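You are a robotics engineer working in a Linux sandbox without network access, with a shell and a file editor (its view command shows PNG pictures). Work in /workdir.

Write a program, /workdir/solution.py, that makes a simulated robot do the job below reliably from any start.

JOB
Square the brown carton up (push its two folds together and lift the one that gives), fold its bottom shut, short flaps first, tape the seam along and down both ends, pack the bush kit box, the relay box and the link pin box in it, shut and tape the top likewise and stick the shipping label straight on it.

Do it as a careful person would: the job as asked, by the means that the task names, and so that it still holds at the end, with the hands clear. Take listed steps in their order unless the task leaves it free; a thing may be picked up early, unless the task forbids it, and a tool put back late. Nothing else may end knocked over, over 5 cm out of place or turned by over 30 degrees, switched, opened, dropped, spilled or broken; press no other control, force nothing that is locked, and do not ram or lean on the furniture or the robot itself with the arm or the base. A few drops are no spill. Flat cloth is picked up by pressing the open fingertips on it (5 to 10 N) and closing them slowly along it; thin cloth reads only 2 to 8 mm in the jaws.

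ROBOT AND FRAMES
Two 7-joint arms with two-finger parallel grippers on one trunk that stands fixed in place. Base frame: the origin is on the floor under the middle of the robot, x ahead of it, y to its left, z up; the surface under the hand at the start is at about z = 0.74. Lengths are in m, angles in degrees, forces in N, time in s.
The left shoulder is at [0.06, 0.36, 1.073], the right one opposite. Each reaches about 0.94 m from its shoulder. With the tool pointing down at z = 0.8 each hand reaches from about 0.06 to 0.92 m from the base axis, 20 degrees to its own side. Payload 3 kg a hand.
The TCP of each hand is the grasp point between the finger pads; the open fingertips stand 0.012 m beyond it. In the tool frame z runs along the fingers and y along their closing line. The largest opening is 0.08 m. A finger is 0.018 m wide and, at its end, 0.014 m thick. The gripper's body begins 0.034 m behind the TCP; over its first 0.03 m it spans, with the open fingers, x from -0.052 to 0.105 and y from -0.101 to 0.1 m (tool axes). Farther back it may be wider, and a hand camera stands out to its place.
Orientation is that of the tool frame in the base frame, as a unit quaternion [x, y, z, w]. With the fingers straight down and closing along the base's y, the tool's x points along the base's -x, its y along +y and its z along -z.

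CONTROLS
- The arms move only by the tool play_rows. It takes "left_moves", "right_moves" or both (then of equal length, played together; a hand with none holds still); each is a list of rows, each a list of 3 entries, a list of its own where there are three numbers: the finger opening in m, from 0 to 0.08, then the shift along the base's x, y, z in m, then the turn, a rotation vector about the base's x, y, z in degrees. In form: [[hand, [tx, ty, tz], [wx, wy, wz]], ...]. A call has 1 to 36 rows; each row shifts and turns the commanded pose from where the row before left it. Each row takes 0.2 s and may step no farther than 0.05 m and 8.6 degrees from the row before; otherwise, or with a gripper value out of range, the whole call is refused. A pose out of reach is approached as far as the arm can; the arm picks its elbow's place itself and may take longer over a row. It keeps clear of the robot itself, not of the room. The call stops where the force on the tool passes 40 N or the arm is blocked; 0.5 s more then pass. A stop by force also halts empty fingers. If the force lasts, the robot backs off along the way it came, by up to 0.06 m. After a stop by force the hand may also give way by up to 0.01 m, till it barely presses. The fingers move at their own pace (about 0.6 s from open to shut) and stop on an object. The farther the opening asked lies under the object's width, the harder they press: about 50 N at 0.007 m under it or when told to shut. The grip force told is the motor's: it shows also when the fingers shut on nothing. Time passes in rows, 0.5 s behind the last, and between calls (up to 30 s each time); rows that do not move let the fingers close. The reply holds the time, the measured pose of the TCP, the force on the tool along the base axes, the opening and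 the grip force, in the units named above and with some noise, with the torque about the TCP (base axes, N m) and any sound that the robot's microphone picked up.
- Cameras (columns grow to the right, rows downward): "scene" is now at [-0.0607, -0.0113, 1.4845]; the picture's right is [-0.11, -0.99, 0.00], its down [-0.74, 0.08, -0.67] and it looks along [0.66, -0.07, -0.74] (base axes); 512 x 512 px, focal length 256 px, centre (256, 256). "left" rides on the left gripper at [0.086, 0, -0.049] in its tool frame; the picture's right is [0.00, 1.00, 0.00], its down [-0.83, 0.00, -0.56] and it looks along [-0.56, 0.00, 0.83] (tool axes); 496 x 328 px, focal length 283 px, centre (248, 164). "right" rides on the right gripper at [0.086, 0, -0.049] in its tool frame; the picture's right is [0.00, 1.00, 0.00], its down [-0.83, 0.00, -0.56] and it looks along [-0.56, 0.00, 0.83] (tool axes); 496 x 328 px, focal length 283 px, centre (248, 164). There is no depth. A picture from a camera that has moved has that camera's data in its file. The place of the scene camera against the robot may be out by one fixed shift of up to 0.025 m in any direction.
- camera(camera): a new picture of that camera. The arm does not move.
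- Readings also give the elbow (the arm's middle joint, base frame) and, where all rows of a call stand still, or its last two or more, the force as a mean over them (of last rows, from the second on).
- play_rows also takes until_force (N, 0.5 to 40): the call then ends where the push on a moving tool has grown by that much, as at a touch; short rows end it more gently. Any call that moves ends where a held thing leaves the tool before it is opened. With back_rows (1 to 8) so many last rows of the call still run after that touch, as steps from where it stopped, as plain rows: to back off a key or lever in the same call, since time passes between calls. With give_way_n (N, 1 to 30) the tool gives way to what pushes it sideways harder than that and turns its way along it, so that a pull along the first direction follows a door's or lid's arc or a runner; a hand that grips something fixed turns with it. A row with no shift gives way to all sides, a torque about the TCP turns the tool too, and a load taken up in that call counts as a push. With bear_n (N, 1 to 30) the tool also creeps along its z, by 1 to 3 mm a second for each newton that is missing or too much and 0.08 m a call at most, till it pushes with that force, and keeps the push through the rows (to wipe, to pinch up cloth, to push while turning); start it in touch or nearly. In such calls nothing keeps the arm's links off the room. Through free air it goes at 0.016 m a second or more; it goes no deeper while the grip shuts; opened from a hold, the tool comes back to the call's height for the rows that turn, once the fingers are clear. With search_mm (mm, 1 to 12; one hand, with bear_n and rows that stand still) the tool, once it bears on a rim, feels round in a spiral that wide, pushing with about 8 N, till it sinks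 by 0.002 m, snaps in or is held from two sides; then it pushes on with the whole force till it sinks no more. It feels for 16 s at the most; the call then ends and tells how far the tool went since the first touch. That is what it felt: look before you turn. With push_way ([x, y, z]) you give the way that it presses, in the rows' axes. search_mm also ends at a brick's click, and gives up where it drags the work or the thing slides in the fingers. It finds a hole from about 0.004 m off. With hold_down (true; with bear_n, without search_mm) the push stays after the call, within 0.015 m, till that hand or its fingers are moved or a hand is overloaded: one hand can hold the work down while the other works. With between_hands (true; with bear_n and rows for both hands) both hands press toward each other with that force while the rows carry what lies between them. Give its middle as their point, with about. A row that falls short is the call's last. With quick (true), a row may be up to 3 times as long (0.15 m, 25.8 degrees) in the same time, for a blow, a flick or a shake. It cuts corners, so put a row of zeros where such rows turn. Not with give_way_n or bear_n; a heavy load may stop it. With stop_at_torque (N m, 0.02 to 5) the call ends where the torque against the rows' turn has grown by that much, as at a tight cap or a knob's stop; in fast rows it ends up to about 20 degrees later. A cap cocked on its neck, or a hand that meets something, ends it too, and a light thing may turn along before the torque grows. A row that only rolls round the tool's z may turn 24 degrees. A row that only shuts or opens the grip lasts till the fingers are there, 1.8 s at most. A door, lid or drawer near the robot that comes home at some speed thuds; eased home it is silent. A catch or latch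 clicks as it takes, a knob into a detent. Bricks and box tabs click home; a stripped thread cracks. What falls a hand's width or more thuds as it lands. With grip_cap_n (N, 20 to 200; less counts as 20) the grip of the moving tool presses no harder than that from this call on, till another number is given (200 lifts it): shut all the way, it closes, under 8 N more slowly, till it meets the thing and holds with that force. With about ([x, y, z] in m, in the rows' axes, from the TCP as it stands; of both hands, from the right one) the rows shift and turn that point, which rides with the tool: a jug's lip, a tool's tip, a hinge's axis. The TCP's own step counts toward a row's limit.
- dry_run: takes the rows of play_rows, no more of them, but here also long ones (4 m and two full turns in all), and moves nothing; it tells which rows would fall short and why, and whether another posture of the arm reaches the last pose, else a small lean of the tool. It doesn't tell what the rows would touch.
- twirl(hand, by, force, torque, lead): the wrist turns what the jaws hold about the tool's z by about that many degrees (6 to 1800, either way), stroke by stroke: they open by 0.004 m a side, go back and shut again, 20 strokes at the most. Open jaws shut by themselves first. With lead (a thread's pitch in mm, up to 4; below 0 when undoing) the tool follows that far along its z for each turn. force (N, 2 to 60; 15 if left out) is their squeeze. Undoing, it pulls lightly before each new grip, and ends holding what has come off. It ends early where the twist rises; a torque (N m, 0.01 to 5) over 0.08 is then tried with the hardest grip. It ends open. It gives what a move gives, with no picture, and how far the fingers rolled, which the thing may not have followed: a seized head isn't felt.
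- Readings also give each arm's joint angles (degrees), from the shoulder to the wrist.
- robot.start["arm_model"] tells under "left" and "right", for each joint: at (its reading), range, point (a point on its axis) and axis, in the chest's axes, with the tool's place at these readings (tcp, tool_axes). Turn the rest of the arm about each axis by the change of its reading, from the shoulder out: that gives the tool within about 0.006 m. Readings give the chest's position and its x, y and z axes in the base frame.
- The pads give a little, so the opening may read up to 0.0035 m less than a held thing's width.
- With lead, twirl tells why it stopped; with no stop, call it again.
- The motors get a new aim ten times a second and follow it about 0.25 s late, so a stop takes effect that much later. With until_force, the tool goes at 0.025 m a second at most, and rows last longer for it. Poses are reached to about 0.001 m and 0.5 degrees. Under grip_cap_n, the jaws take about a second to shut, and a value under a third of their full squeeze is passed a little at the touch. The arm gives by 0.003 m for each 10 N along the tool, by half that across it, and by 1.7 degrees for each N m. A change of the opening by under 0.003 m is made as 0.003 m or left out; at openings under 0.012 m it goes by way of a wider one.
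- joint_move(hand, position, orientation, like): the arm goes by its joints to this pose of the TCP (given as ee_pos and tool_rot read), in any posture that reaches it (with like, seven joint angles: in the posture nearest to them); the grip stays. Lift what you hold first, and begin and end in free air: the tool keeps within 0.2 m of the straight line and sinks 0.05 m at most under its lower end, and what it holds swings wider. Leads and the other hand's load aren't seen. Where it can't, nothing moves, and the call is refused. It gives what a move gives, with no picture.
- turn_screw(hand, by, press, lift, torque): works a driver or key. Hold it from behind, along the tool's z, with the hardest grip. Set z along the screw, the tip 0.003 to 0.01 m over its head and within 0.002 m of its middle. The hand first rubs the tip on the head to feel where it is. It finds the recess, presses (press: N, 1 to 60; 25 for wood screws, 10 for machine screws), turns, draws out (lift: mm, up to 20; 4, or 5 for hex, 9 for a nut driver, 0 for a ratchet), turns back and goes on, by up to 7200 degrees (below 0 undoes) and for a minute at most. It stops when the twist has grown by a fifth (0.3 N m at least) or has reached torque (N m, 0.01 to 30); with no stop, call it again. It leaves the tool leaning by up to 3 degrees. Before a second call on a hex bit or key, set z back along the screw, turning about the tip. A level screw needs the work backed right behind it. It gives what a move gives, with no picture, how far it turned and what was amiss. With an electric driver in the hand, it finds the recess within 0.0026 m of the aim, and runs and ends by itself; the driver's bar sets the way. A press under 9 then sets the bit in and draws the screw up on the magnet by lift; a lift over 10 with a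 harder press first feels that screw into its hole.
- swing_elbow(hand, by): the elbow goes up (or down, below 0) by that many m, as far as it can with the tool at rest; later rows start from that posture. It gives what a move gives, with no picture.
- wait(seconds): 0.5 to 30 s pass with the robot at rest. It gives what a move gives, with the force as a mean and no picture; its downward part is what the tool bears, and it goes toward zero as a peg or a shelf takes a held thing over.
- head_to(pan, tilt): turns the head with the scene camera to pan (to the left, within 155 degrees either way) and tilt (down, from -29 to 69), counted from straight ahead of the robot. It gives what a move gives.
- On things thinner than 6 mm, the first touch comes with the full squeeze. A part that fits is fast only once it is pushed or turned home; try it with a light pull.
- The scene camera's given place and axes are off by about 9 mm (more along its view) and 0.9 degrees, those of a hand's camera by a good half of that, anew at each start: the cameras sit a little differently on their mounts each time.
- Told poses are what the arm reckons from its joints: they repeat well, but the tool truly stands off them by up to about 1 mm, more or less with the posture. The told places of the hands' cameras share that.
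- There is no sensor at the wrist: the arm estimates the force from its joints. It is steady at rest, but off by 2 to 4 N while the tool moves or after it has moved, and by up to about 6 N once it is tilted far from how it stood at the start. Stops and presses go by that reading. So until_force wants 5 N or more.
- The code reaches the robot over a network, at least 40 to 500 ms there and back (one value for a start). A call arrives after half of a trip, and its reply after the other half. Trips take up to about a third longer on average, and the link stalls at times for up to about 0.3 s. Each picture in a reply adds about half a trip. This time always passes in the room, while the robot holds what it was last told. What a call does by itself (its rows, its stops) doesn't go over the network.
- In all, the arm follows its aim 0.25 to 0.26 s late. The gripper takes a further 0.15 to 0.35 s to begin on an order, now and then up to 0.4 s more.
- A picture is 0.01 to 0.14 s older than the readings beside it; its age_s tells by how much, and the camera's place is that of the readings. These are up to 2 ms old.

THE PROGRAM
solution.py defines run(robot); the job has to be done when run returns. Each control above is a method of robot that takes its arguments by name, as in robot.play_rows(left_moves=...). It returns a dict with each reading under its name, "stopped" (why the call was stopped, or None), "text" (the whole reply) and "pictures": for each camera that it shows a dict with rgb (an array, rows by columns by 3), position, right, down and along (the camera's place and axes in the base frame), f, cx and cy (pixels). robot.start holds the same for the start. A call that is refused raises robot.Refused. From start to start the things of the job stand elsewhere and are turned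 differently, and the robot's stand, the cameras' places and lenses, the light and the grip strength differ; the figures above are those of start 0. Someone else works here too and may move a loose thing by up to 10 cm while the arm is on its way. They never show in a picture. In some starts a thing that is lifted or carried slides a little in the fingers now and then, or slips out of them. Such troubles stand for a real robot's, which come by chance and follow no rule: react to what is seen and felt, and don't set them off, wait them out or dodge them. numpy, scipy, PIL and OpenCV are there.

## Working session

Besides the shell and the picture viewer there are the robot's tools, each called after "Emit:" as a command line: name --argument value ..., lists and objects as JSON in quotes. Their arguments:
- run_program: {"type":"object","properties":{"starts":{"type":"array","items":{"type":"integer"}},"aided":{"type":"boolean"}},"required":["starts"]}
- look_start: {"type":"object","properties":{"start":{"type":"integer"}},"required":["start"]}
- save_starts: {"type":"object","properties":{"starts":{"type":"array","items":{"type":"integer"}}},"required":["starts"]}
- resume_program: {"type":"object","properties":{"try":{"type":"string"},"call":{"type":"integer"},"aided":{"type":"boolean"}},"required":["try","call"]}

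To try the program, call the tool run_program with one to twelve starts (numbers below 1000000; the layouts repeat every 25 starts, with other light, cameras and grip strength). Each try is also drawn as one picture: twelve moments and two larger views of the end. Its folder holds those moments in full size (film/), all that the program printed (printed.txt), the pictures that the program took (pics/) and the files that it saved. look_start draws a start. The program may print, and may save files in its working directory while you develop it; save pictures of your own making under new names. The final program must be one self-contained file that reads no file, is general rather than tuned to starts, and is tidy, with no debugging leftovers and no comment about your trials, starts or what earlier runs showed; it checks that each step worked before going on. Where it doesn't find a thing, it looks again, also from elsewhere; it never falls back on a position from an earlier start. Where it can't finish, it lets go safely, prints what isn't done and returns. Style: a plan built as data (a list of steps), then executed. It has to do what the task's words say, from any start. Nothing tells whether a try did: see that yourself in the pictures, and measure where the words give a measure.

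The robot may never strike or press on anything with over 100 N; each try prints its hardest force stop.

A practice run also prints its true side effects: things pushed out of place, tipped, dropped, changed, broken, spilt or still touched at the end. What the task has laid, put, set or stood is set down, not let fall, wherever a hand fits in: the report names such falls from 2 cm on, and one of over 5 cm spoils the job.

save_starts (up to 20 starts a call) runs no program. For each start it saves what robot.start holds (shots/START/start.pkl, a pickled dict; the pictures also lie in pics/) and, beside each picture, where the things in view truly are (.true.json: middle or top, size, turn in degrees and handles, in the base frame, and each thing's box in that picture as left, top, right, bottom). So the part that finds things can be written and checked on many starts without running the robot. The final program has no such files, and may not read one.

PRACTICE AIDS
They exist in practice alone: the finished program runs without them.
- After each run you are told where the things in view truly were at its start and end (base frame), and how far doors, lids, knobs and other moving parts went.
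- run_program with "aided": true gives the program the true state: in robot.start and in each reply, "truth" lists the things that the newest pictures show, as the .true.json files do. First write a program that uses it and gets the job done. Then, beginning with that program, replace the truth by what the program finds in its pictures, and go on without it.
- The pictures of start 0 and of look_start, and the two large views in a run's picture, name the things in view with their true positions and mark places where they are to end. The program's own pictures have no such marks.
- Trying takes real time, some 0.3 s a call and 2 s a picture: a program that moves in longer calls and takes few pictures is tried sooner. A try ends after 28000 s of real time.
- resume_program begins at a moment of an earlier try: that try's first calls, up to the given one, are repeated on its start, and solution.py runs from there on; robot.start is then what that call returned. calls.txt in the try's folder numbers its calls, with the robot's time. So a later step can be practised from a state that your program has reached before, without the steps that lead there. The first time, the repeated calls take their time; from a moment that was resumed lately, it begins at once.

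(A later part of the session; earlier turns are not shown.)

```bash
cd /workdir && ls && wc -l main/*.py && cat main/a_base.py
```

```text
main
main_v7
pics
runs
shots
solution.py
src
start0
tools
view
x
   351 main/a_base.py
   431 main/b_vision.py
   251 main/c_scene.py
   211 main/d_poses.py
   127 main/dev.py
   646 main/e_job.py
  2017 total
"""Squares up a flat carton, tapes its bottom, packs three boxes, tapes its top and labels it.

The job is the list PLAN near the end. Before it come the geometry, the arms, the vision and the
steps themselves. Lengths are in m, angles in degrees, forces in N, all in the base frame.
"""
from collections import Counter, namedtuple

import cv2
import numpy as np
from scipy.spatial.transform import Rotation


class Trouble(Exception):
    """A move or a check did not come out as it should."""


def require(condition, complaint):
    if not condition:
        raise Trouble(complaint)


# ---------------------------------------------------------------------------------------------
# Geometry
# ---------------------------------------------------------------------------------------------

TABLE = 0.74
HANDS = ("left", "right")
SIDE = {"left": 1, "right": -1}
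AHEAD, LEFT, UP = np.eye(3)

# A goal for one hand; an entry that is None stays as it is.
Pose = namedtuple("Pose", "p R grip", defaults=(None, None, None))


def vec(*values):
    return np.array(values, float)


def sin(degrees):
    return np.sin(np.radians(degrees))


def cos(degrees):
    return np.cos(np.radians(degrees))


def unit(vector):
    return vector / np.linalg.norm(vector)


def way(degrees):
    """The level unit vector with this heading."""
    return vec(cos(degrees), sin(degrees), 0)


def wrap(angle, period=360.0, near=0.0):
    """The angle that equals this one, up to whole periods, and lies closest to `near`."""
    return near + (angle - near + period / 2) % period - period / 2


def turn(axis, degrees):
    return Rotation.from_rotvec(unit(axis) * degrees, degrees=True).as_matrix()


def axes(x, z):
    return np.column_stack([x, np.cross(z, x), z])


def tool(heading, tilt=0.0, camera=-1):
    """Fingers that point down, swung toward `heading` by `tilt` and closing across it.

    The hand camera is ahead of the fingers (1) or behind them (-1).
    """
    ahead = way(heading)
    return axes(camera * (ahead * cos(tilt) + UP * sin(tilt)), ahead * sin(tilt) - UP * cos(tilt))


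def raised(pose, by):
    return pose._replace(p=pose.p + UP * by)


def block(*values):
    """All combinations of the given coordinates, as rows."""
    return np.array(np.meshgrid(*values), float).reshape(len(values), -1).T


# ---------------------------------------------------------------------------------------------
# The hands' shape, and their distance from the things on the table
# ---------------------------------------------------------------------------------------------

FINGER_TIP = 0.012
FINGER_HALF_WIDTH = 0.009
FINGER_THICKNESS = 0.014
WIDE_OPEN = 0.08
CAMERA_AT = vec(0.086, 0, -0.049)
CAMERA_LEAN = 34.2

# An upright block that stands on the table: middle, heading, half sizes and height of its top.
Obstacle = namedtuple("Obstacle", "x y yaw half_x half_y top")


def fingertips_at(point, R, grip=None, normal=None):
    """The pose that puts the fingertips on a point; on a slanted surface their leading edge."""
    edge = 0.0 if normal is None else np.clip(6 * normal @ R[:, 0], -1, 1)
    return Pose(point - R[:, 2] * FINGER_TIP + R[:, 0] * FINGER_HALF_WIDTH * edge, R, grip)


def hand_points(pose):
    """Points spread over the fingers, the gripper's body, its camera and the wrist."""
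    inner = pose.grip / 2
    outer = inner + FINGER_THICKNESS
    parts = [
        block((-0.009, 0.009), (-outer, -inner, inner, outer), (FINGER_TIP, -0.012)),
        block((-0.012, 0.012), (-outer - 0.014, outer + 0.014), (-0.03,)),
        block((-0.028, 0, 0.028), np.linspace(-0.104, 0.104, 11), (-0.036, -0.075, -0.112)),
        block((-0.055,), (-0.04, 0, 0.04), (-0.04, -0.075, -0.112)),
        block((0.05, 0.07, 0.09, 0.11), (-0.024, 0, 0.024), (-0.04, -0.085)),
        np.array([way(angle) * 0.05 - UP * back
                  for angle in range(0, 360, 30) for back in (0.12, 0.16, 0.2, 0.24)]),
    ]
    return pose.p + np.vstack(parts) @ pose.R.T


def gap(points, obstacles):
    """The least distance between the points and the obstacles, below 0 where one is inside."""
    least = 1.0
    for item in obstacles:
        offset = points - vec(item.x, item.y, item.top)
        beyond = np.column_stack([abs(offset @ way(item.yaw)) - item.half_x,
                                  abs(offset @ way(item.yaw + 90)) - item.half_y, offset[:, 2]])
        distance = np.linalg.norm(np.maximum(beyond, 0), axis=1) + np.minimum(beyond.max(1), 0)
        least = min(least, distance.min())
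    return least


def clearance(poses, obstacles):
    return gap(np.vstack([hand_points(pose) for pose in poses]), obstacles)


# ---------------------------------------------------------------------------------------------
# The arms
# ---------------------------------------------------------------------------------------------

REST_POSTURE = (10, 5, 4, 115, 0, 60, 15)


def other(hand):
    return HANDS[hand == "left"]


def rest_pose(hand):
    return Pose(vec(0.52, 0.45 * SIDE[hand], 1.12), tool(0))


class Chain:
    """The kinematics of one arm, for choosing postures and judging reach."""

    def __init__(self, start, hand):
        model, chest = start["arm_model"][hand], np.array(start["chest position"])
        self.at = np.radians(model["at"])
        self.low, self.high = np.radians(model["range"]).T
        self.points = np.array(model["point"]) + chest
        self.axes = np.array([unit(np.array(axis, float)) for axis in model["axis"]])
        self.crosses = [np.cross(np.eye(3), axis) for axis in self.axes]
        self.tcp = np.array(model["tcp"]) + chest
        self.tool = Rotation.from_matrix(np.array(model["tool_axes"]).T).as_matrix()

    def forward(self, q):
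        """The tool's pose at these joint angles (radians), and the Jacobian there."""
        R, shift, points, directions = np.eye(3), np.zeros(3), [], []
        for point, axis, cross, angle in zip(self.points, self.axes, self.crosses, q - self.at):
            points.append(R @ point + shift)
            directions.append(R @ axis)
            step = np.eye(3) + np.sin(angle) * cross + (1 - np.cos(angle)) * cross @ cross
            shift = shift + R @ (point - step @ point)
            R = R @ step
        p, directions = R @ self.tcp + shift, np.array(directions)
        jacobian = np.vstack([np.cross(directions, p - np.array(points)).T, 0.3 * directions.T])
        return Pose(p, R @ self.tool), jacobian

    def solve(self, goal, like):
        """Joint angles near `like` for the goal, and the degrees left to the nearest joint stop.

        The margin is negative where the goal is out of reach.
        """
        q = np.radians(like)
        for _ in range(40):
            pose, jacobian = self.forward(q)
            twist = Rotation.from_matrix(goal.R @ pose.R.T).as_rotvec()
            error = np.r_[goal.p - pose.p, 0.3 * twist]
            if np.linalg.norm(error) < 5e-4:
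                return np.degrees(q), np.degrees(np.minimum(q - self.low, self.high - q).min())
            change = jacobian.T @ np.linalg.solve(jacobian @ jacobian.T + 1e-4 * np.eye(6), error)
            q = np.clip(q + change * min(1, 0.3 / abs(change).max()), self.low, self.high)
        return np.degrees(q), -1.0


class Arms:
    """Moves both arms through goals given as absolute poses."""

    def __init__(self, robot):
        self.robot = robot
        self.reading = dict(robot.start)
        self.chain = {hand: Chain(robot.start, hand) for hand in HANDS}
        self.aim = {hand: self.measured(hand, WIDE_OPEN) for hand in HANDS}
        self.ceiling = TABLE + 0.3
        self.heard = ""

    def call(self, control, **arguments):
        reply = getattr(self.robot, control)(**arguments)
        self.reading.update(reply)
        self.heard += "".join(line for line in reply["text"].splitlines() if "heard" in line)
        return reply

    def measured(self, hand, grip=None):
        return Pose(np.array(self.reading[hand + "_ee_pos"], float),
                    Rotation.from_quat(self.reading[hand + "_tool_rot"]).as_matrix(), grip)

    def force(self, hand):
        return np.array(self.reading[hand + "_wrist_force"], float)

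    def opening(self, hand):
        return self.reading[hand + "_grip_width"]

    def take_up(self, hands):
        """After a stop, the commanded poses are the measured ones."""
        for hand in hands:
            self.aim[hand] = self.measured(hand, self.aim[hand].grip)

    def rows(self, paths, step, spin, least, ramp):
        """Rows that lead through the goals, with both hands reaching theirs at the same time."""
        rows = {hand: [] for hand in paths}
        for goals in zip(*paths.values()):
            legs, count = [], least
            for hand, goal in zip(paths, goals):
                start = self.aim[hand]
                goal = Pose(*(old if new is None else new for old, new in zip(start, goal)))
                shift = goal.p - start.p
                twist = Rotation.from_matrix(goal.R @ start.R.T).as_rotvec(degrees=True)
                count = max(count, np.linalg.norm(shift) / step, np.linalg.norm(twist) / spin)
                legs.append((hand, start.grip if ramp else goal.grip, goal.grip, shift, twist))
                self.aim[hand] = goal
            count = int(np.ceil(count))
            for hand, first, last, shift, twist in legs:
                rows[hand] += [[float(grip), (shift / count).tolist(), (twist / count).tolist()]
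                               for grip in np.linspace(first, last, count + 1)[1:]]
        return rows

    def move(self, paths, step=0.04, spin=8.0, least=1, ramp=False, **options):
        """Lead each hand through its list of poses. True where `until_force` felt a touch."""
        rows = self.rows(paths, step, spin, least, ramp)
        for first in range(0, len(rows[next(iter(rows))]), 36):
            batch = {hand + "_moves": moves[first:first + 36] for hand, moves in rows.items()}
            reply = self.call("play_rows", **batch, **options)
            stopped = reply["stopped"]
            if stopped:
                self.take_up(HANDS if "limit" in stopped else paths)
                touched = "as was asked" in stopped or "blocked" in stopped
                require(touched and "until_force" in options, stopped)
                return True
            for hand in paths:
                if any(key.startswith(hand) and "out of reach" in key for key in reply):
                    short = np.linalg.norm(self.aim[hand].p - self.measured(hand).p)
                    self.take_up([hand] if short < 0.012 else paths)
                    require(short < 0.012, f"the {hand} arm does not reach")
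        return False

    def go(self, hand, *poses, **options):
        return self.move({hand: poses}, **options)

    def both(self, poses_of, **options):
        """Move both hands at once, through the poses that `poses_of(hand)` lists."""
        return self.move({hand: poses_of(hand) for hand in HANDS}, **options)

    def grasp(self, hand, force):
        """Shut the fingers and give the width that they stopped at."""
        self.go(hand, Pose(grip=0.0), grip_cap_n=force)
        return self.opening(hand)

    def press(self, hand, direction, force, give):
        """Advance in short moves until the push has grown by `force`; `give` is in m per N."""
        free = self.force(hand)
        for _ in range(7):
            missing = force - (free - self.force(hand)) @ direction
            if missing < 1:
                return
            self.go(hand, Pose(self.aim[hand].p + direction * min(missing * give, 0.006)))

    def overhead(self, pose):
        """The pose, raised as far as needed for the whole hand to pass over everything."""
        lowest = hand_points(pose._replace(grip=WIDE_OPEN))[:, 2].min()
        return raised(pose, max(0.0, self.ceiling - lowest))

    def rise(self, *hands):
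        paths = {hand: [self.overhead(self.aim[hand])] for hand in hands}
        if any(path[0].p[2] > self.aim[hand].p[2] + 0.003 for hand, path in paths.items()):
            self.move(paths)

    def posture(self, hand, pose, like=None):
        """Joint angles for a pose and their margin; by default the rest posture, rolled to suit."""
        if like is None:
            outward = np.degrees(np.arctan2(SIDE[hand] * pose.p[1] - 0.36, pose.p[0] - 0.06))
            camera = np.degrees(np.arctan2(SIDE[hand] * pose.R[1, 0], pose.R[0, 0]))
            like = REST_POSTURE[:6] + (wrap(camera - outward - 165, near=-45),)
        return self.chain[hand].solve(pose, like)

    def can_reach(self, hand, pose, like=None):
        """Whether the arm gets to the pose, and to the place overhead of it."""
        return all(self.posture(hand, goal, like)[1] > 5 for goal in (pose, self.overhead(pose)))

    def swing(self, hand, pose, angles, splits=2):
        """Go by the joints; a way that is refused is tried in two halves."""
        try:
            reply = self.call("joint_move", hand=hand, position=pose.p.tolist(),
                              orientation=Rotation.from_matrix(pose.R).as_quat().tolist(),
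                              like=[float(angle) for angle in angles])
        except self.robot.Refused as refusal:
            require(splits > 0, f"the {hand} arm finds no way: {refusal}")
            between = (np.array(self.reading[hand + "_joint angles"]) + angles) / 2
            half = self.overhead(self.chain[hand].forward(np.radians(between))[0])
            self.swing(hand, half, self.chain[hand].solve(half, between)[0], splits - 1)
            self.swing(hand, pose, angles, splits - 1)
            return
        self.aim[hand] = pose._replace(grip=self.aim[hand].grip)
        if reply["stopped"]:
            self.take_up([hand])
            raise Trouble(reply["stopped"])

    def travel(self, hand, pose, like=None):
        """Rise, then go by the joints to a place overhead of the pose, in the posture given."""
        self.rise(hand)
        goal = self.overhead(pose)
        self.swing(hand, goal, self.posture(hand, goal, like)[0])

    def reach(self, hand, pose, like=None):
        """Get to a pose: straight where it is close, else by way of a place overhead of it."""
        aim = self.aim[hand]
        turned = Rotation.from_matrix(pose.R @ aim.R.T).magnitude()
        if np.linalg.norm((pose.p - aim.p)[:2]) > 0.12 or turned > np.radians(45):
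            self.travel(hand, pose, like)
        aim = self.aim[hand]
        if np.linalg.norm(pose.p - aim.p) > 1e-4 or pose.grip != aim.grip or turned > 1e-3:
            self.go(hand, pose)

    def rest(self, *hands):
        away = [hand for hand in hands
                if np.linalg.norm(self.aim[hand].p - rest_pose(hand).p) > 0.01]
        if away:
            self.rise(*away)
        for hand in away:
            self.travel(hand, rest_pose(hand))
```

```bash
cd /workdir && cat main/e_job.py | head -520
```

```text
# ---------------------------------------------------------------------------------------------
# The steps of the job
# ---------------------------------------------------------------------------------------------

BOX_GRIP = 25
FLAP_GRIP = 50
FULL_GRIP = 200
ROLLER_FORCE = 7
HOLDING_FORCE = 24
CARRY_HEIGHT = 0.1
CLAMP = 0.007

# Which hand packs a box, how it holds it and how far beyond the seam it goes. The first two lie
# end to end across the carton, and the third lies on top.
Packing = namedtuple("Packing", "hand grasp across")
PACKING = {"relay box": Packing("left", Grasp(0, 30, 0, -0.018, 0.013), 0.0495),
           "bush kit box": Packing("right", Grasp(0, 30, 0, -0.002, 0.013), 0.026),
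           "link pin box": Packing("left", Grasp(0, 0, 0, 0, 0.013), -0.02)}


class Job:
    """One method for each step; each looks before it acts and checks what it has done."""

    def __init__(self, robot):
        self.arms = Arms(robot)
        self.scene = Scene(self.arms)
        self.site = None
        self.gun_home = None
        self.taken_at = {}

    # ----- Taking things and putting them down ---------------------------------------------------

    def pick_up(self, name, hand, pose, width, force):
        """Go down round a thing, feeling for anything in the way, and grip it."""
        arms = self.arms
        arms.reach(hand, raised(pose, 0.055))
        require(not arms.go(hand, pose, step=0.01, until_force=9), "the fingers met something")
        self.taken_at[hand] = pose._replace(grip=None)
        del self.scene.places[name]
        require(abs(arms.grasp(hand, force) - width) < 0.015, f"the {name} is not in the fingers")

    def set_down(self, hand, pose):
        """Lower what the hand holds until it is borne; gives how far over the pose that was."""
        arms, above = self.arms, np.inf
        for _ in range(3):
            arms.go(hand, raised(pose, -0.006)._replace(grip=None), step=0.005, until_force=6)
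            before, above = above, arms.measured(hand).p[2] - pose.p[2]
            if above < 0.008 or before - above < 0.006:
                break
        return above

    def let_go(self, hand, wider=0.022, up=0.07):
        arms = self.arms
        arms.go(hand, Pose(grip=min(arms.opening(hand) + wider, WIDE_OPEN)))
        self.taken_at.pop(hand, None)
        arms.go(hand, raised(arms.aim[hand], up), step=0.025)

    def put_back(self, hand):
        """Set what the hand holds down where it was taken."""
        arms, pose = self.arms, self.taken_at[hand]
        if np.linalg.norm((arms.aim[hand].p - pose.p)[:2]) > 0.02:
            arms.rise(hand)
            arms.go(hand, arms.overhead(pose))
        arms.go(hand, raised(pose, 0.05))
        self.set_down(hand, pose)
        self.let_go(hand, 0.03)

    def back_out(self, hand):
        """Open the fingers and draw them back the way they point."""
        arms, pose = self.arms, self.arms.aim[hand]
        self.taken_at.pop(hand, None)
        if pose.p[2] < arms.ceiling:
            arms.go(hand, Pose(grip=max(pose.grip, min(arms.opening(hand) + 0.02, WIDE_OPEN))))
            arms.go(hand, Pose(pose.p - pose.R[:, 2] * 0.06), step=0.015)

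    def withdraw(self):
        self.arms.rest(*HANDS)

    def recover(self):
        """Draw the hands clear, putting back what they hold, and look at the carton again."""
        arms = self.arms
        arms.take_up(HANDS)
        loaded = [hand for hand in self.taken_at if arms.opening(hand) > 0.01]
        for hand in HANDS:
            if hand not in loaded:
                self.back_out(hand)
        arms.rest(*(hand for hand in HANDS if hand not in loaded))
        for hand in loaded:
            self.put_back(hand)
        arms.rest(*HANDS)
        if self.scene.carton:
            self.scene.inspect_carton()

    # ----- Making room ---------------------------------------------------------------------------

    def survey(self):
        """Find everything, and choose the spot where the carton is worked on."""
        scene = self.scene
        scene.survey()
        fixed = scene.obstacles("flat carton", *BOXES)
        nearest = max(scene.near + 0.1, 0.63)
        sites = block(nearest + np.arange(5) * 0.01, np.arange(-0.04, 0.13, 0.01), (TABLE,))
        self.site = max(sites, key=lambda site: min(clearance(lowest_poses(*site[:2]), fixed), 0.02)
                        - 0.1 * np.hypot(site[0] - 0.67, site[1] - 0.04))

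    def choose_grasp(self, name):
        """The plainest grasp that the arm reaches with the hand clear of all else, or None."""
        place, obstacles = self.scene.locate(name), self.scene.obstacles(name)
        hand = PACKING[name].hand
        best, least = None, np.inf
        for cost, grasp in box_grasps(place, hand):
            if cost > least:
                break
            pose = box_pose(place, grasp)
            room = min(clearance([pose, raised(pose, 0.04)], obstacles),
                       hand_points(pose)[:, 2].min() - TABLE + 0.005, 0.01)
            cost += (0.01 - room) * 1500
            if room > 0 and cost < least and all(self.arms.posture(hand, raised(pose, up))[1] > 6
                                                 for up in (0, CARRY_HEIGHT)):
                best, least = grasp, cost
        return best

    def free_spot(self, name, grasp):
        """A place for a box at the side of the table, turned as it will lie in the carton."""
        scene, side = self.scene, SIDE[PACKING[name].hand]
        obstacles = scene.obstacles(name)
        yaw = wrap(90 + grasp.side, 180, 135 * side) - grasp.side
        packing = PACKING[name].grasp._replace(side=-90 * side - yaw)

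        def merit(place):
            if not scene.on_table(place.x, place.y, 0.06):
                return -9
            room = min(clearance([box_pose(place, grasp), box_pose(place, packing)], obstacles),
                       gap(rim_of(name, place), obstacles) - 0.03)
            return (8 * min(room, 0.02) + min(abs(place.y - self.site[1]), 0.54)
                    - 0.3 * abs(place.x - 0.66) - 0.05 * abs(place.y))

        spots = block(np.arange(0.58, 0.82, 0.02), side * np.arange(0.3, 0.69, 0.015))
        return max((scene.places[name]._replace(x=x, y=y, yaw=yaw) for x, y in spots), key=merit)

    def set_aside(self, name):
        """Move a box to the side, out of the way of the work."""
        arms, scene = self.arms, self.scene
        hand, grasp = PACKING[name].hand, self.choose_grasp(name)
        arms.rest(other(hand))
        place = scene.inspect(name, hand, scene.places[name].yaw + grasp.side if grasp else 180)
        grasp = self.choose_grasp(name)
        require(grasp is not None, f"there is no room to take the {name}")
        spot = self.free_spot(name, grasp)
        taking, setting = box_pose(place, grasp), box_pose(spot, grasp)
        self.pick_up(name, hand, taking, taking.grip - 0.027, BOX_GRIP)
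        first, last = (wrap(at.yaw + grasp.side, near=115 * SIDE[hand]) for at in (place, spot))
        halfway = place._replace(x=min(place.x, 0.8), yaw=(first + last) / 2 - grasp.side)
        arms.go(hand, *(raised(box_pose(at, grasp), up)._replace(grip=None) for at, up in (
            (place, CARRY_HEIGHT), (halfway, CARRY_HEIGHT), (spot, CARRY_HEIGHT), (spot, 0.025))),
            step=0.03)
        require(arms.opening(hand) > 0.02, f"the {name} has slipped out")
        self.set_down(hand, setting)
        scene.places[name] = spot
        self.let_go(hand)

    def clear_boxes(self):
        """Set aside the boxes that lie near the work, as far as they can be got at."""
        for name in BOXES:
            near = abs(self.scene.locate(name).y - self.site[1]) < 0.44
            if near and self.choose_grasp(name):
                self.set_aside(name)

    # ----- Squaring the carton up ----------------------------------------------------------------

    def opening_room(self, flat, obstacles):
        return clearance([opening_pose(flat, hand, stage) for hand in HANDS
                          for stage in OPENING[:1] + OPENING[6::2]], obstacles)

    def slide_flat(self):
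        """Slide the flat carton, under two fingertips, to where both folds can be got at."""
        arms, scene, name = self.arms, self.scene, "flat carton"
        obstacles = scene.obstacles(name)
        boxes = [item for box in BOXES for item in blocks_of(box, scene.locate(box))]
        arms.rest("right")
        for slides_left in (3, 2, 1, 0):
            flat = scene.inspect(name, "left")
            lying = min(gap(rim_of(name, flat), obstacles), 0.005)

            def merit(goal):
                rims = [rim_of(name, flat._replace(x=x, y=y))
                        for x, y in np.linspace(flat[:2], goal[:2], 5)[1:]]
                return (min(self.opening_room(goal, obstacles), 0.02)
                        + min(gap(np.vstack(rims), obstacles) - lying, 0)
                        + 0.3 * min(gap(rims[-1], boxes), 0.05)
                        - 0.03 * np.linalg.norm(middle(goal) - middle(flat)))

            spots = block(np.arange(scene.near + 0.1, 0.76, 0.015), np.arange(-0.16, 0.17, 0.015))
            goal = max((flat._replace(x=x, y=y) for x, y in spots), key=merit)
            if merit(flat) > merit(goal) - 0.006 or not slides_left:
                break
            arms.reach("left", pressing_pose(middle(flat, 0.035), flat.yaw, 0, 0.07))
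            arms.go("left", raised(arms.aim["left"], -0.03), step=0.005, until_force=8)
            arms.go("left", Pose(arms.aim["left"].p + middle(goal) - middle(flat)), step=0.008,
                    least=4, bear_n=12)
            arms.take_up(["left"])
            arms.go("left", raised(arms.aim["left"], 0.05))
            scene.places[name] = goal
        require(self.opening_room(flat, obstacles) > -0.003, "there is no room to open the carton")

    def square_up(self):
        """Push the folds together, follow the one that rises, and stand the carton bottom up."""
        arms, scene = self.arms, self.scene
        flat = scene.places["flat carton"]
        for hand in HANDS:
            arms.travel(hand, opening_pose(flat, hand, OPENING[0]))
        arms.both(lambda hand: [raised(opening_pose(flat, hand, OPENING[0]), 0.03)])
        require(not arms.both(lambda hand: [opening_pose(flat, hand, OPENING[0])], step=0.01,
                              until_force=12), "the fingers met something")
        arms.both(lambda hand: [opening_pose(flat, hand, stage) for stage in OPENING[1:]], least=4)
        lifted = (arms.aim["left"].p + arms.aim["right"].p) / 2 + UP * 0.06
        high, standing = vec(*self.site[:2], lifted[2]), vec(*self.site[:2], STANDING)
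        carried = [(lifted, 0), ((lifted + high) / 2, 45), (high, 90), (standing + UP * 0.012, 90)]
        arms.both(lambda hand: [standing_pose(flat, hand, *stage) for stage in carried], spin=6)
        arms.both(lambda hand: [standing_pose(flat, hand, standing, 90)], step=0.004)
        arms.both(lambda hand: [standing_pose(flat, hand, standing, 90, 0.075),
                                standing_pose(flat, hand, standing + UP * 0.05, 90, 0.11)],
                  step=0.01)
        del scene.places["flat carton"]
        scene.carton = Carton(*self.site[:2], 53, HINGES["bottom"], -9)
        carton = scene.inspect_carton()
        require(abs(carton.skew) < 20, "the carton is not square")

    # ----- Folding -------------------------------------------------------------------------------

    def swivel(self, yaw):
        """Pinch an upright long flap and slide the carton round until its seam has this heading."""
        arms, scene = self.arms, self.scene
        for _ in range(3):
            carton = scene.carton
            goal = carton._replace(x=self.site[0], y=self.site[1], yaw=yaw)
            if np.linalg.norm(middle(carton) - middle(goal)) < 0.022 and abs(carton.yaw - yaw) < 6:
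                return
            stages = [Carton(*values) for values in np.linspace(carton, goal, 10)]
            choices = [(hand, flap) for flap in reversed(HANDS) for hand in HANDS
                       if getattr(carton, flap) < 25 and self.pinchable(hand, flap, carton)]
            require(choices, "no upright flap is within reach")
            hand, flap = max(choices, key=lambda choice: sum(self.pinchable(*choice, stage)
                                                             for stage in stages[3::3]))
            poses = [pinching_pose(stage, hand, flap) for stage in stages]
            arms.rest(other(hand))
            arms.reach(hand, raised(poses[0], 0.06)._replace(grip=0.05))
            arms.go(hand, poses[0], step=0.02)
            require(0.001 < arms.grasp(hand, FLAP_GRIP) < 0.008, "the flap is not in the fingers")
            arms.go(hand, *(raised(pose, 0.001) for pose in poses[1:]))
            self.let_go(hand, 0.04)
            scene.inspect_carton(x=goal.x, y=goal.y, yaw=yaw)
        raise Trouble("the carton does not slide into place")

    def pinchable(self, hand, flap, carton):
        return self.arms.can_reach(hand, pinching_pose(carton, hand, flap))

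    def fold_short_flaps(self):
        """Press both short flaps down from the ends, and crease one long flap over them.

        The lower fingers stay on the short flaps and keep the carton from sliding. Halfway they
        step out from under the long flap, one after the other, so that it can be pressed flat.
        """
        arms, scene = self.arms, self.scene
        carton = scene.carton
        under, beyond = 0.058 - np.clip(-FLAP * sin(carton.left) - 0.008, 0, 0.013), 0.094

        def level(height, depth):
            return (under, height), (under - 0.081, height + 0.047), depth

        def folding(angle, inward, height=0.004, depth=0.024):
            return (inward, height), (0.058 * sin(angle) - 0.011 * cos(angle),
                                      0.058 * cos(angle) + 0.011 * sin(angle)), depth

        def through(*stages, hands=HANDS, step=0.008):
            arms.move({hand: [end_on_pose(carton, hand, *stage) for stage in stages]
                       for hand in hands}, step=step, spin=3, ramp=True)

        for hand in HANDS:
            arms.travel(hand, end_on_pose(carton, hand, *level(0.13, -0.06)),
                        POSTURES["end on"][hand])
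        through(level(0.13, -0.06), level(0.055, -0.025), step=0.03)
        through(level(0.05, 0.012), level(0.032, 0.024), level(0.005, 0.024))
        through(*(folding(angle, under) for angle in (0, 20, 40, 55)))
        for hand in HANDS:
            through(folding(38, under, 0.014), folding(35, under, 0.016, -0.028),
                    folding(35, beyond, 0.028, -0.028), folding(35, beyond, 0.028),
                    folding(35, beyond), folding(55, beyond), hands=[hand])
        through(*(folding(angle, beyond) for angle in (72, 90, 72, 52, 32)))
        through(folding(32, beyond, 0.02), folding(32, beyond, 0.02, -0.06), step=0.02)
        carton = scene.inspect_carton(left=40, right=carton.right, short=85)
        require(carton.left > 20 and carton.short > 50, "the short flaps have sprung back")

    def fold_long_flaps(self):
        """Fold the left flap and then the right one, each while the other hand backs the carton."""
        arms, scene = self.arms, self.scene
        carton = scene.carton

        def right(*stage):
            return flap_pose(carton, "right", *stage)

        arms.travel("left", bracing_pose(carton, 0.06))
        arms.travel("right", right(-40), POSTURES["long flaps"]["right"])
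        arms.move({"left": [bracing_pose(carton, 0.1), bracing_pose(carton, 0.06)],
                   "right": [right(-40, 0.09), right(-40, 0.03, 40)]})
        arms.go("right", right(0, 0.004, 40), step=0.008)
        arms.go("left", bracing_pose(carton), step=0.008)
        arms.go("right", right(-12, 0.06, 48),
                *(right(angle, 0.057) for angle in (12, 30, 50, 72, 92)), step=0.008)
        arms.both(lambda hand: [raised(arms.aim[hand], 0.08)], step=0.02)
        carton = scene.inspect_carton(left=42, right=42, short=85)
        require(min(carton.left, carton.right) > 28, "the long flaps have sprung back")

    # ----- Taping --------------------------------------------------------------------------------

    def take_gun(self):
        """Lift the gun; gives how it first sat in the fingers."""
        arms, scene = self.arms, self.scene
        arms.rest("right")
        gun = scene.inspect("tape gun", "left")
        pose = absolute(GUN_HOLD, gun)._replace(grip=0.06)
        self.pick_up("tape gun", "left", pose, 0.02, FULL_GRIP)
        self.gun_home = self.gun_home or gun
        self.taken_at["left"] = absolute(GUN_HOLD, self.gun_home)
        gripped = scene.in_fingers("tape gun", "left", GUN_HOLD)
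        arms.go("left", raised(arms.aim["left"], 0.03), step=0.01)
        arms.rise("left")
        return gripped

    def hold_down(self):
        self.arms.press("right", -UP, HOLDING_FORCE - self.arms.force("right")[2], 0.0004)

    def tape_is_cut(self):
        """Whether the snap of the blade was heard later than the rip of the roll."""
        return self.arms.heard.rfind("snap") > self.arms.heard.rfind("rip")

    def tape(self):
        """Hold the flaps shut and run the gun up one end, along the seam and down the other."""
        arms, scene, carton = self.arms, self.scene, self.scene.carton
        ahead, aside = way(carton.yaw), way(carton.yaw + 90)
        felt = np.zeros(3)

        def roll(stages, onto=None, give=0.0011):
            poses = [taping_pose(carton, *stage, hold=hold) for stage in stages]
            if onto is not None:
                arms.press("left", onto, ROLLER_FORCE, give)
                felt[:] = arms.aim["left"].p - poses[0].p
            arms.go("left", *(pose._replace(p=pose.p + felt) for pose in poses), step=0.005,
                    spin=2.5)

        gripped = self.take_gun()
        arms.go("left", taping_pose(carton, -0.16, 0.1, -10, 0.15))
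        holding = [pressing_pose(on_top(carton, 0.05, 0, height), carton.yaw + heading, tilt, grip)
                   for heading, tilt, height, grip in HOLDING]
        arms.reach("right", holding[0], POSTURES["holding"]["right"])
        arms.go("right", *holding[1:], step=0.005, spin=5, ramp=True)
        self.hold_down()
        arms.go("left", taping_pose(carton, -0.165, 0.03, -12, 0.05))
        hold = slipped(GUN_HOLD, gripped, scene.in_fingers("tape gun", "left", GUN_HOLD))
        arms.heard = ""
        roll(STROKE["approach"])
        roll(STROKE["near end"], ahead)
        roll(STROKE["onto the top"], -UP, 0.0004)
        behind = pressing_pose(on_top(carton, -0.02, -0.045, -0.006), carton.yaw + 80, 45, 0.06)
        arms.go("right", raised(arms.aim["right"], 0.02), step=0.005)
        arms.go("right", Pose(arms.aim["right"].p + UP * 0.01 - aside * 0.1, behind.R))
        roll(STROKE["seam"])
        arms.go("right", raised(behind, 0.034))
        arms.go("right", behind, step=0.01)
        self.hold_down()
        roll(STROKE["round the edge"])
        roll(STROKE["far end"], -ahead)
        for stage in STROKE["cutting"]:
            if not self.tape_is_cut():
                roll([stage])
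        roll(STROKE["away"])
        require(self.tape_is_cut() or "rip" not in arms.heard, "the tape is not cut")
        arms.go("right", raised(behind, 0.05))
        arms.rest("right")
        arms.go("left", taping_pose(carton, 0.05, 0.1, 0, 0.08))

    def return_gun(self):
        """Lay the gun where it first lay; if it has fallen elsewhere, fetch it from there."""
        home = self.gun_home
        for _ in range(2):
            if "left" in self.taken_at:
                self.put_back("left")
                self.scene.places["tape gun"] = home
            gun = self.scene.inspect("tape gun", "left")
            if np.linalg.norm(middle(gun) - middle(home)) < 0.025 and abs(gun.yaw - home.yaw) < 15:
                return
            self.take_gun()
        raise Trouble("the gun is not in its place")

    def check_tape(self):
        carton = self.scene.inspect_carton(left=90, right=90, short=90)
        require(min(carton.left, carton.right) > 75, "the tape does not hold the flaps")
        self.scene.inspect_tape()

    # ----- Turning over and packing --------------------------------------------------------------

    def turn_over(self):
        """Clamp the carton between the hands and tip it forward, a quarter turn at a time."""
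        arms, scene = self.arms, self.scene
        carton, (x, y, _) = scene.carton, self.site
        half_height = (carton.z + CARD / 2 - TABLE) / 2

        def clamp(*stages, **options):
            arms.both(lambda hand: [clamping_pose(hand, *stage) for stage in stages], **options)

        def tip(offset, halves, roll, tilts):
            stages = []
            for angle in range(0, 91, 15):
                height = halves[0] * sin(angle) + halves[1] * cos(angle) + 0.015
                point = vec(x, y, TABLE + height) + turn(LEFT, angle) @ offset
                stages.append((point, 0, roll + angle, np.interp(angle, (0, 90), tilts), CLAMP))
            clamp(*stages, step=0.02, spin=6)
            clamp((point - UP * 0.015, 0, roll + 90, tilts[1], CLAMP),
                  (point - UP * 0.015, 0, roll + 90, tilts[1], -0.008), step=0.004)
            return point - UP * 0.015

        first = on_top(carton, -0.045, 0, -0.028)
        for hand in HANDS:
            arms.travel(hand, clamping_pose(hand, first, carton.yaw, 0, 30, -0.04),
                        POSTURES["turning"][hand])
        clamp((first + UP * 0.08, carton.yaw, 0, 20, -0.03), (first, carton.yaw, 0, 12, -0.015))
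        clamp((first, carton.yaw, 0, 12, CLAMP), (first + UP * 0.015, carton.yaw, 0, 12, CLAMP),
              step=0.005)
        require(self.clamped(), "the carton is not between the hands")
        offset = vec(-0.045, 0, first[2] - TABLE - half_height)
        point = tip(offset, (HALF_LENGTH, half_height), 0, (12, 0))
        second = vec(x + 0.004, y, point[2])
        clamp((second, 0, 90, 0, -0.008), step=0.02)
        clamp((second, 0, 90, 0, CLAMP), step=0.005)
        point = tip(vec(0.004, 0, 0.045), (half_height, HALF_LENGTH), 90, (0, -14))
        clamp((point + UP * 0.02, 0, 180, -14, -0.03), (point + UP * 0.2, 0, 180, -14, -0.08))
        scene.carton = Carton(x, y, 0, HINGES["top"])
        scene.inspect_carton()

    def clamped(self):
        return (self.arms.force("left") - self.arms.force("right"))[1] > 10

    def spread_flaps(self):
        """Bend both long flaps out, so that a hand fits in between them."""
        arms, scene = self.arms, self.scene
        carton = scene.carton

        def inside(hand, angle):
            return flap_pose(carton, hand, angle, 0.058, 20, inside=True)

        start = {"left": max(carton.left, 0) + 10, "right": max(carton.right, 0) + 10}
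        for hand in HANDS:
            arms.travel(hand, inside(hand, start[hand]), POSTURES["long flaps"][hand])
        arms.both(lambda hand: [raised(inside(hand, start[hand]), 0.04), inside(hand, start[hand])],
                  step=0.025)
        arms.both(lambda hand: [inside(hand, angle)
                                for angle in (-15, -30, -45, -60, -80, -100, -80, -60, -40)],
                  step=0.01)
        arms.both(lambda hand: [raised(arms.aim[hand], 0.1)], step=0.03)
        carton = scene.inspect_carton(left=-30, right=-30)
        require(max(carton.left, carton.right) < -15, "the long flaps have sprung back")

    def packing_grasp(self, name):
        """The grasp for lowering a box into the carton, or None if it lies badly for that."""
        hand, grasp = PACKING[name][:2]
        place = self.scene.locate(name)
        grasp = grasp._replace(side=180 * round((-90 * SIDE[hand] - place.yaw) / 180))
        pose = box_pose(place, grasp)
        fits = (abs(wrap(place.yaw - 90, 180)) < 45 and self.arms.can_reach(hand, pose)
                and clearance([pose], self.scene.obstacles(name)) > 0.004)
        return grasp if fits else None

    def pack(self, name):
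        """Lower a box to its place in the middle of the carton, lying across it."""
        arms, scene = self.arms, self.scene
        hand, _, across = PACKING[name]
        arms.rest(other(hand))
        if name not in scene.places and scene.in_carton(name, hand):
            return
        for moves_left in (2, 1, 0):
            if self.packing_grasp(name):
                scene.inspect(name, hand, -90 * SIDE[hand])
            grasp = self.packing_grasp(name)
            if grasp:
                break
            require(moves_left, f"the {name} lies badly")
            self.set_aside(name)
        carton, place = scene.carton, scene.places[name]
        heading = carton.yaw - 90 * SIDE[hand]
        x, y, _ = middle(carton) + way(heading) * across
        goal = place._replace(x=x, y=y, yaw=heading - grasp.side, z=TABLE + 2 * CARD)
        hold = relative(box_pose(place, grasp), place)
        self.pick_up(name, hand, box_pose(place, grasp), place.size[1], BOX_GRIP)
        gripped = scene.in_fingers(name, hand, hold, place.size)
        over = carton.z + FLAP + 0.015
        beside = place._replace(y=np.clip(place.y, y - 0.34, y + 0.34), z=TABLE + CARRY_HEIGHT)
        arms.go(hand, *(absolute(hold, at) for at in (
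            place._replace(z=beside.z), beside, beside._replace(z=over), goal._replace(z=over))))
        carried = scene.in_fingers(name, hand, hold, place.size)
        require(abs(carried.dip - gripped.dip) < 10, f"the {name} has turned in the fingers")
        hold = hold._replace(p=hold.p + centre_of(gripped) - centre_of(carried))
        arms.go(hand, *(absolute(hold, goal._replace(z=z)) for z in (over, carton.z + 0.005)),
                step=0.02)
        top = goal.z + self.set_down(hand, absolute(hold, goal)) + place.size[2]
        require(top < carton.z - 0.008, f"the {name} does not go down")
        self.let_go(hand, 0.012, 0.2)
        require(scene.in_carton(name, hand), f"the {name} is not in the carton")

    def raise_flaps(self):
        """Push the spread long flaps back up."""
        arms, scene = self.arms, self.scene
        carton = scene.carton

        def outside(hand, angle, radius=0.06):
            return flap_pose(carton, hand, angle, radius, 42)

        for hand in HANDS:
            arms.travel(hand, outside(hand, -68, 0.078), POSTURES["long flaps"][hand])
```

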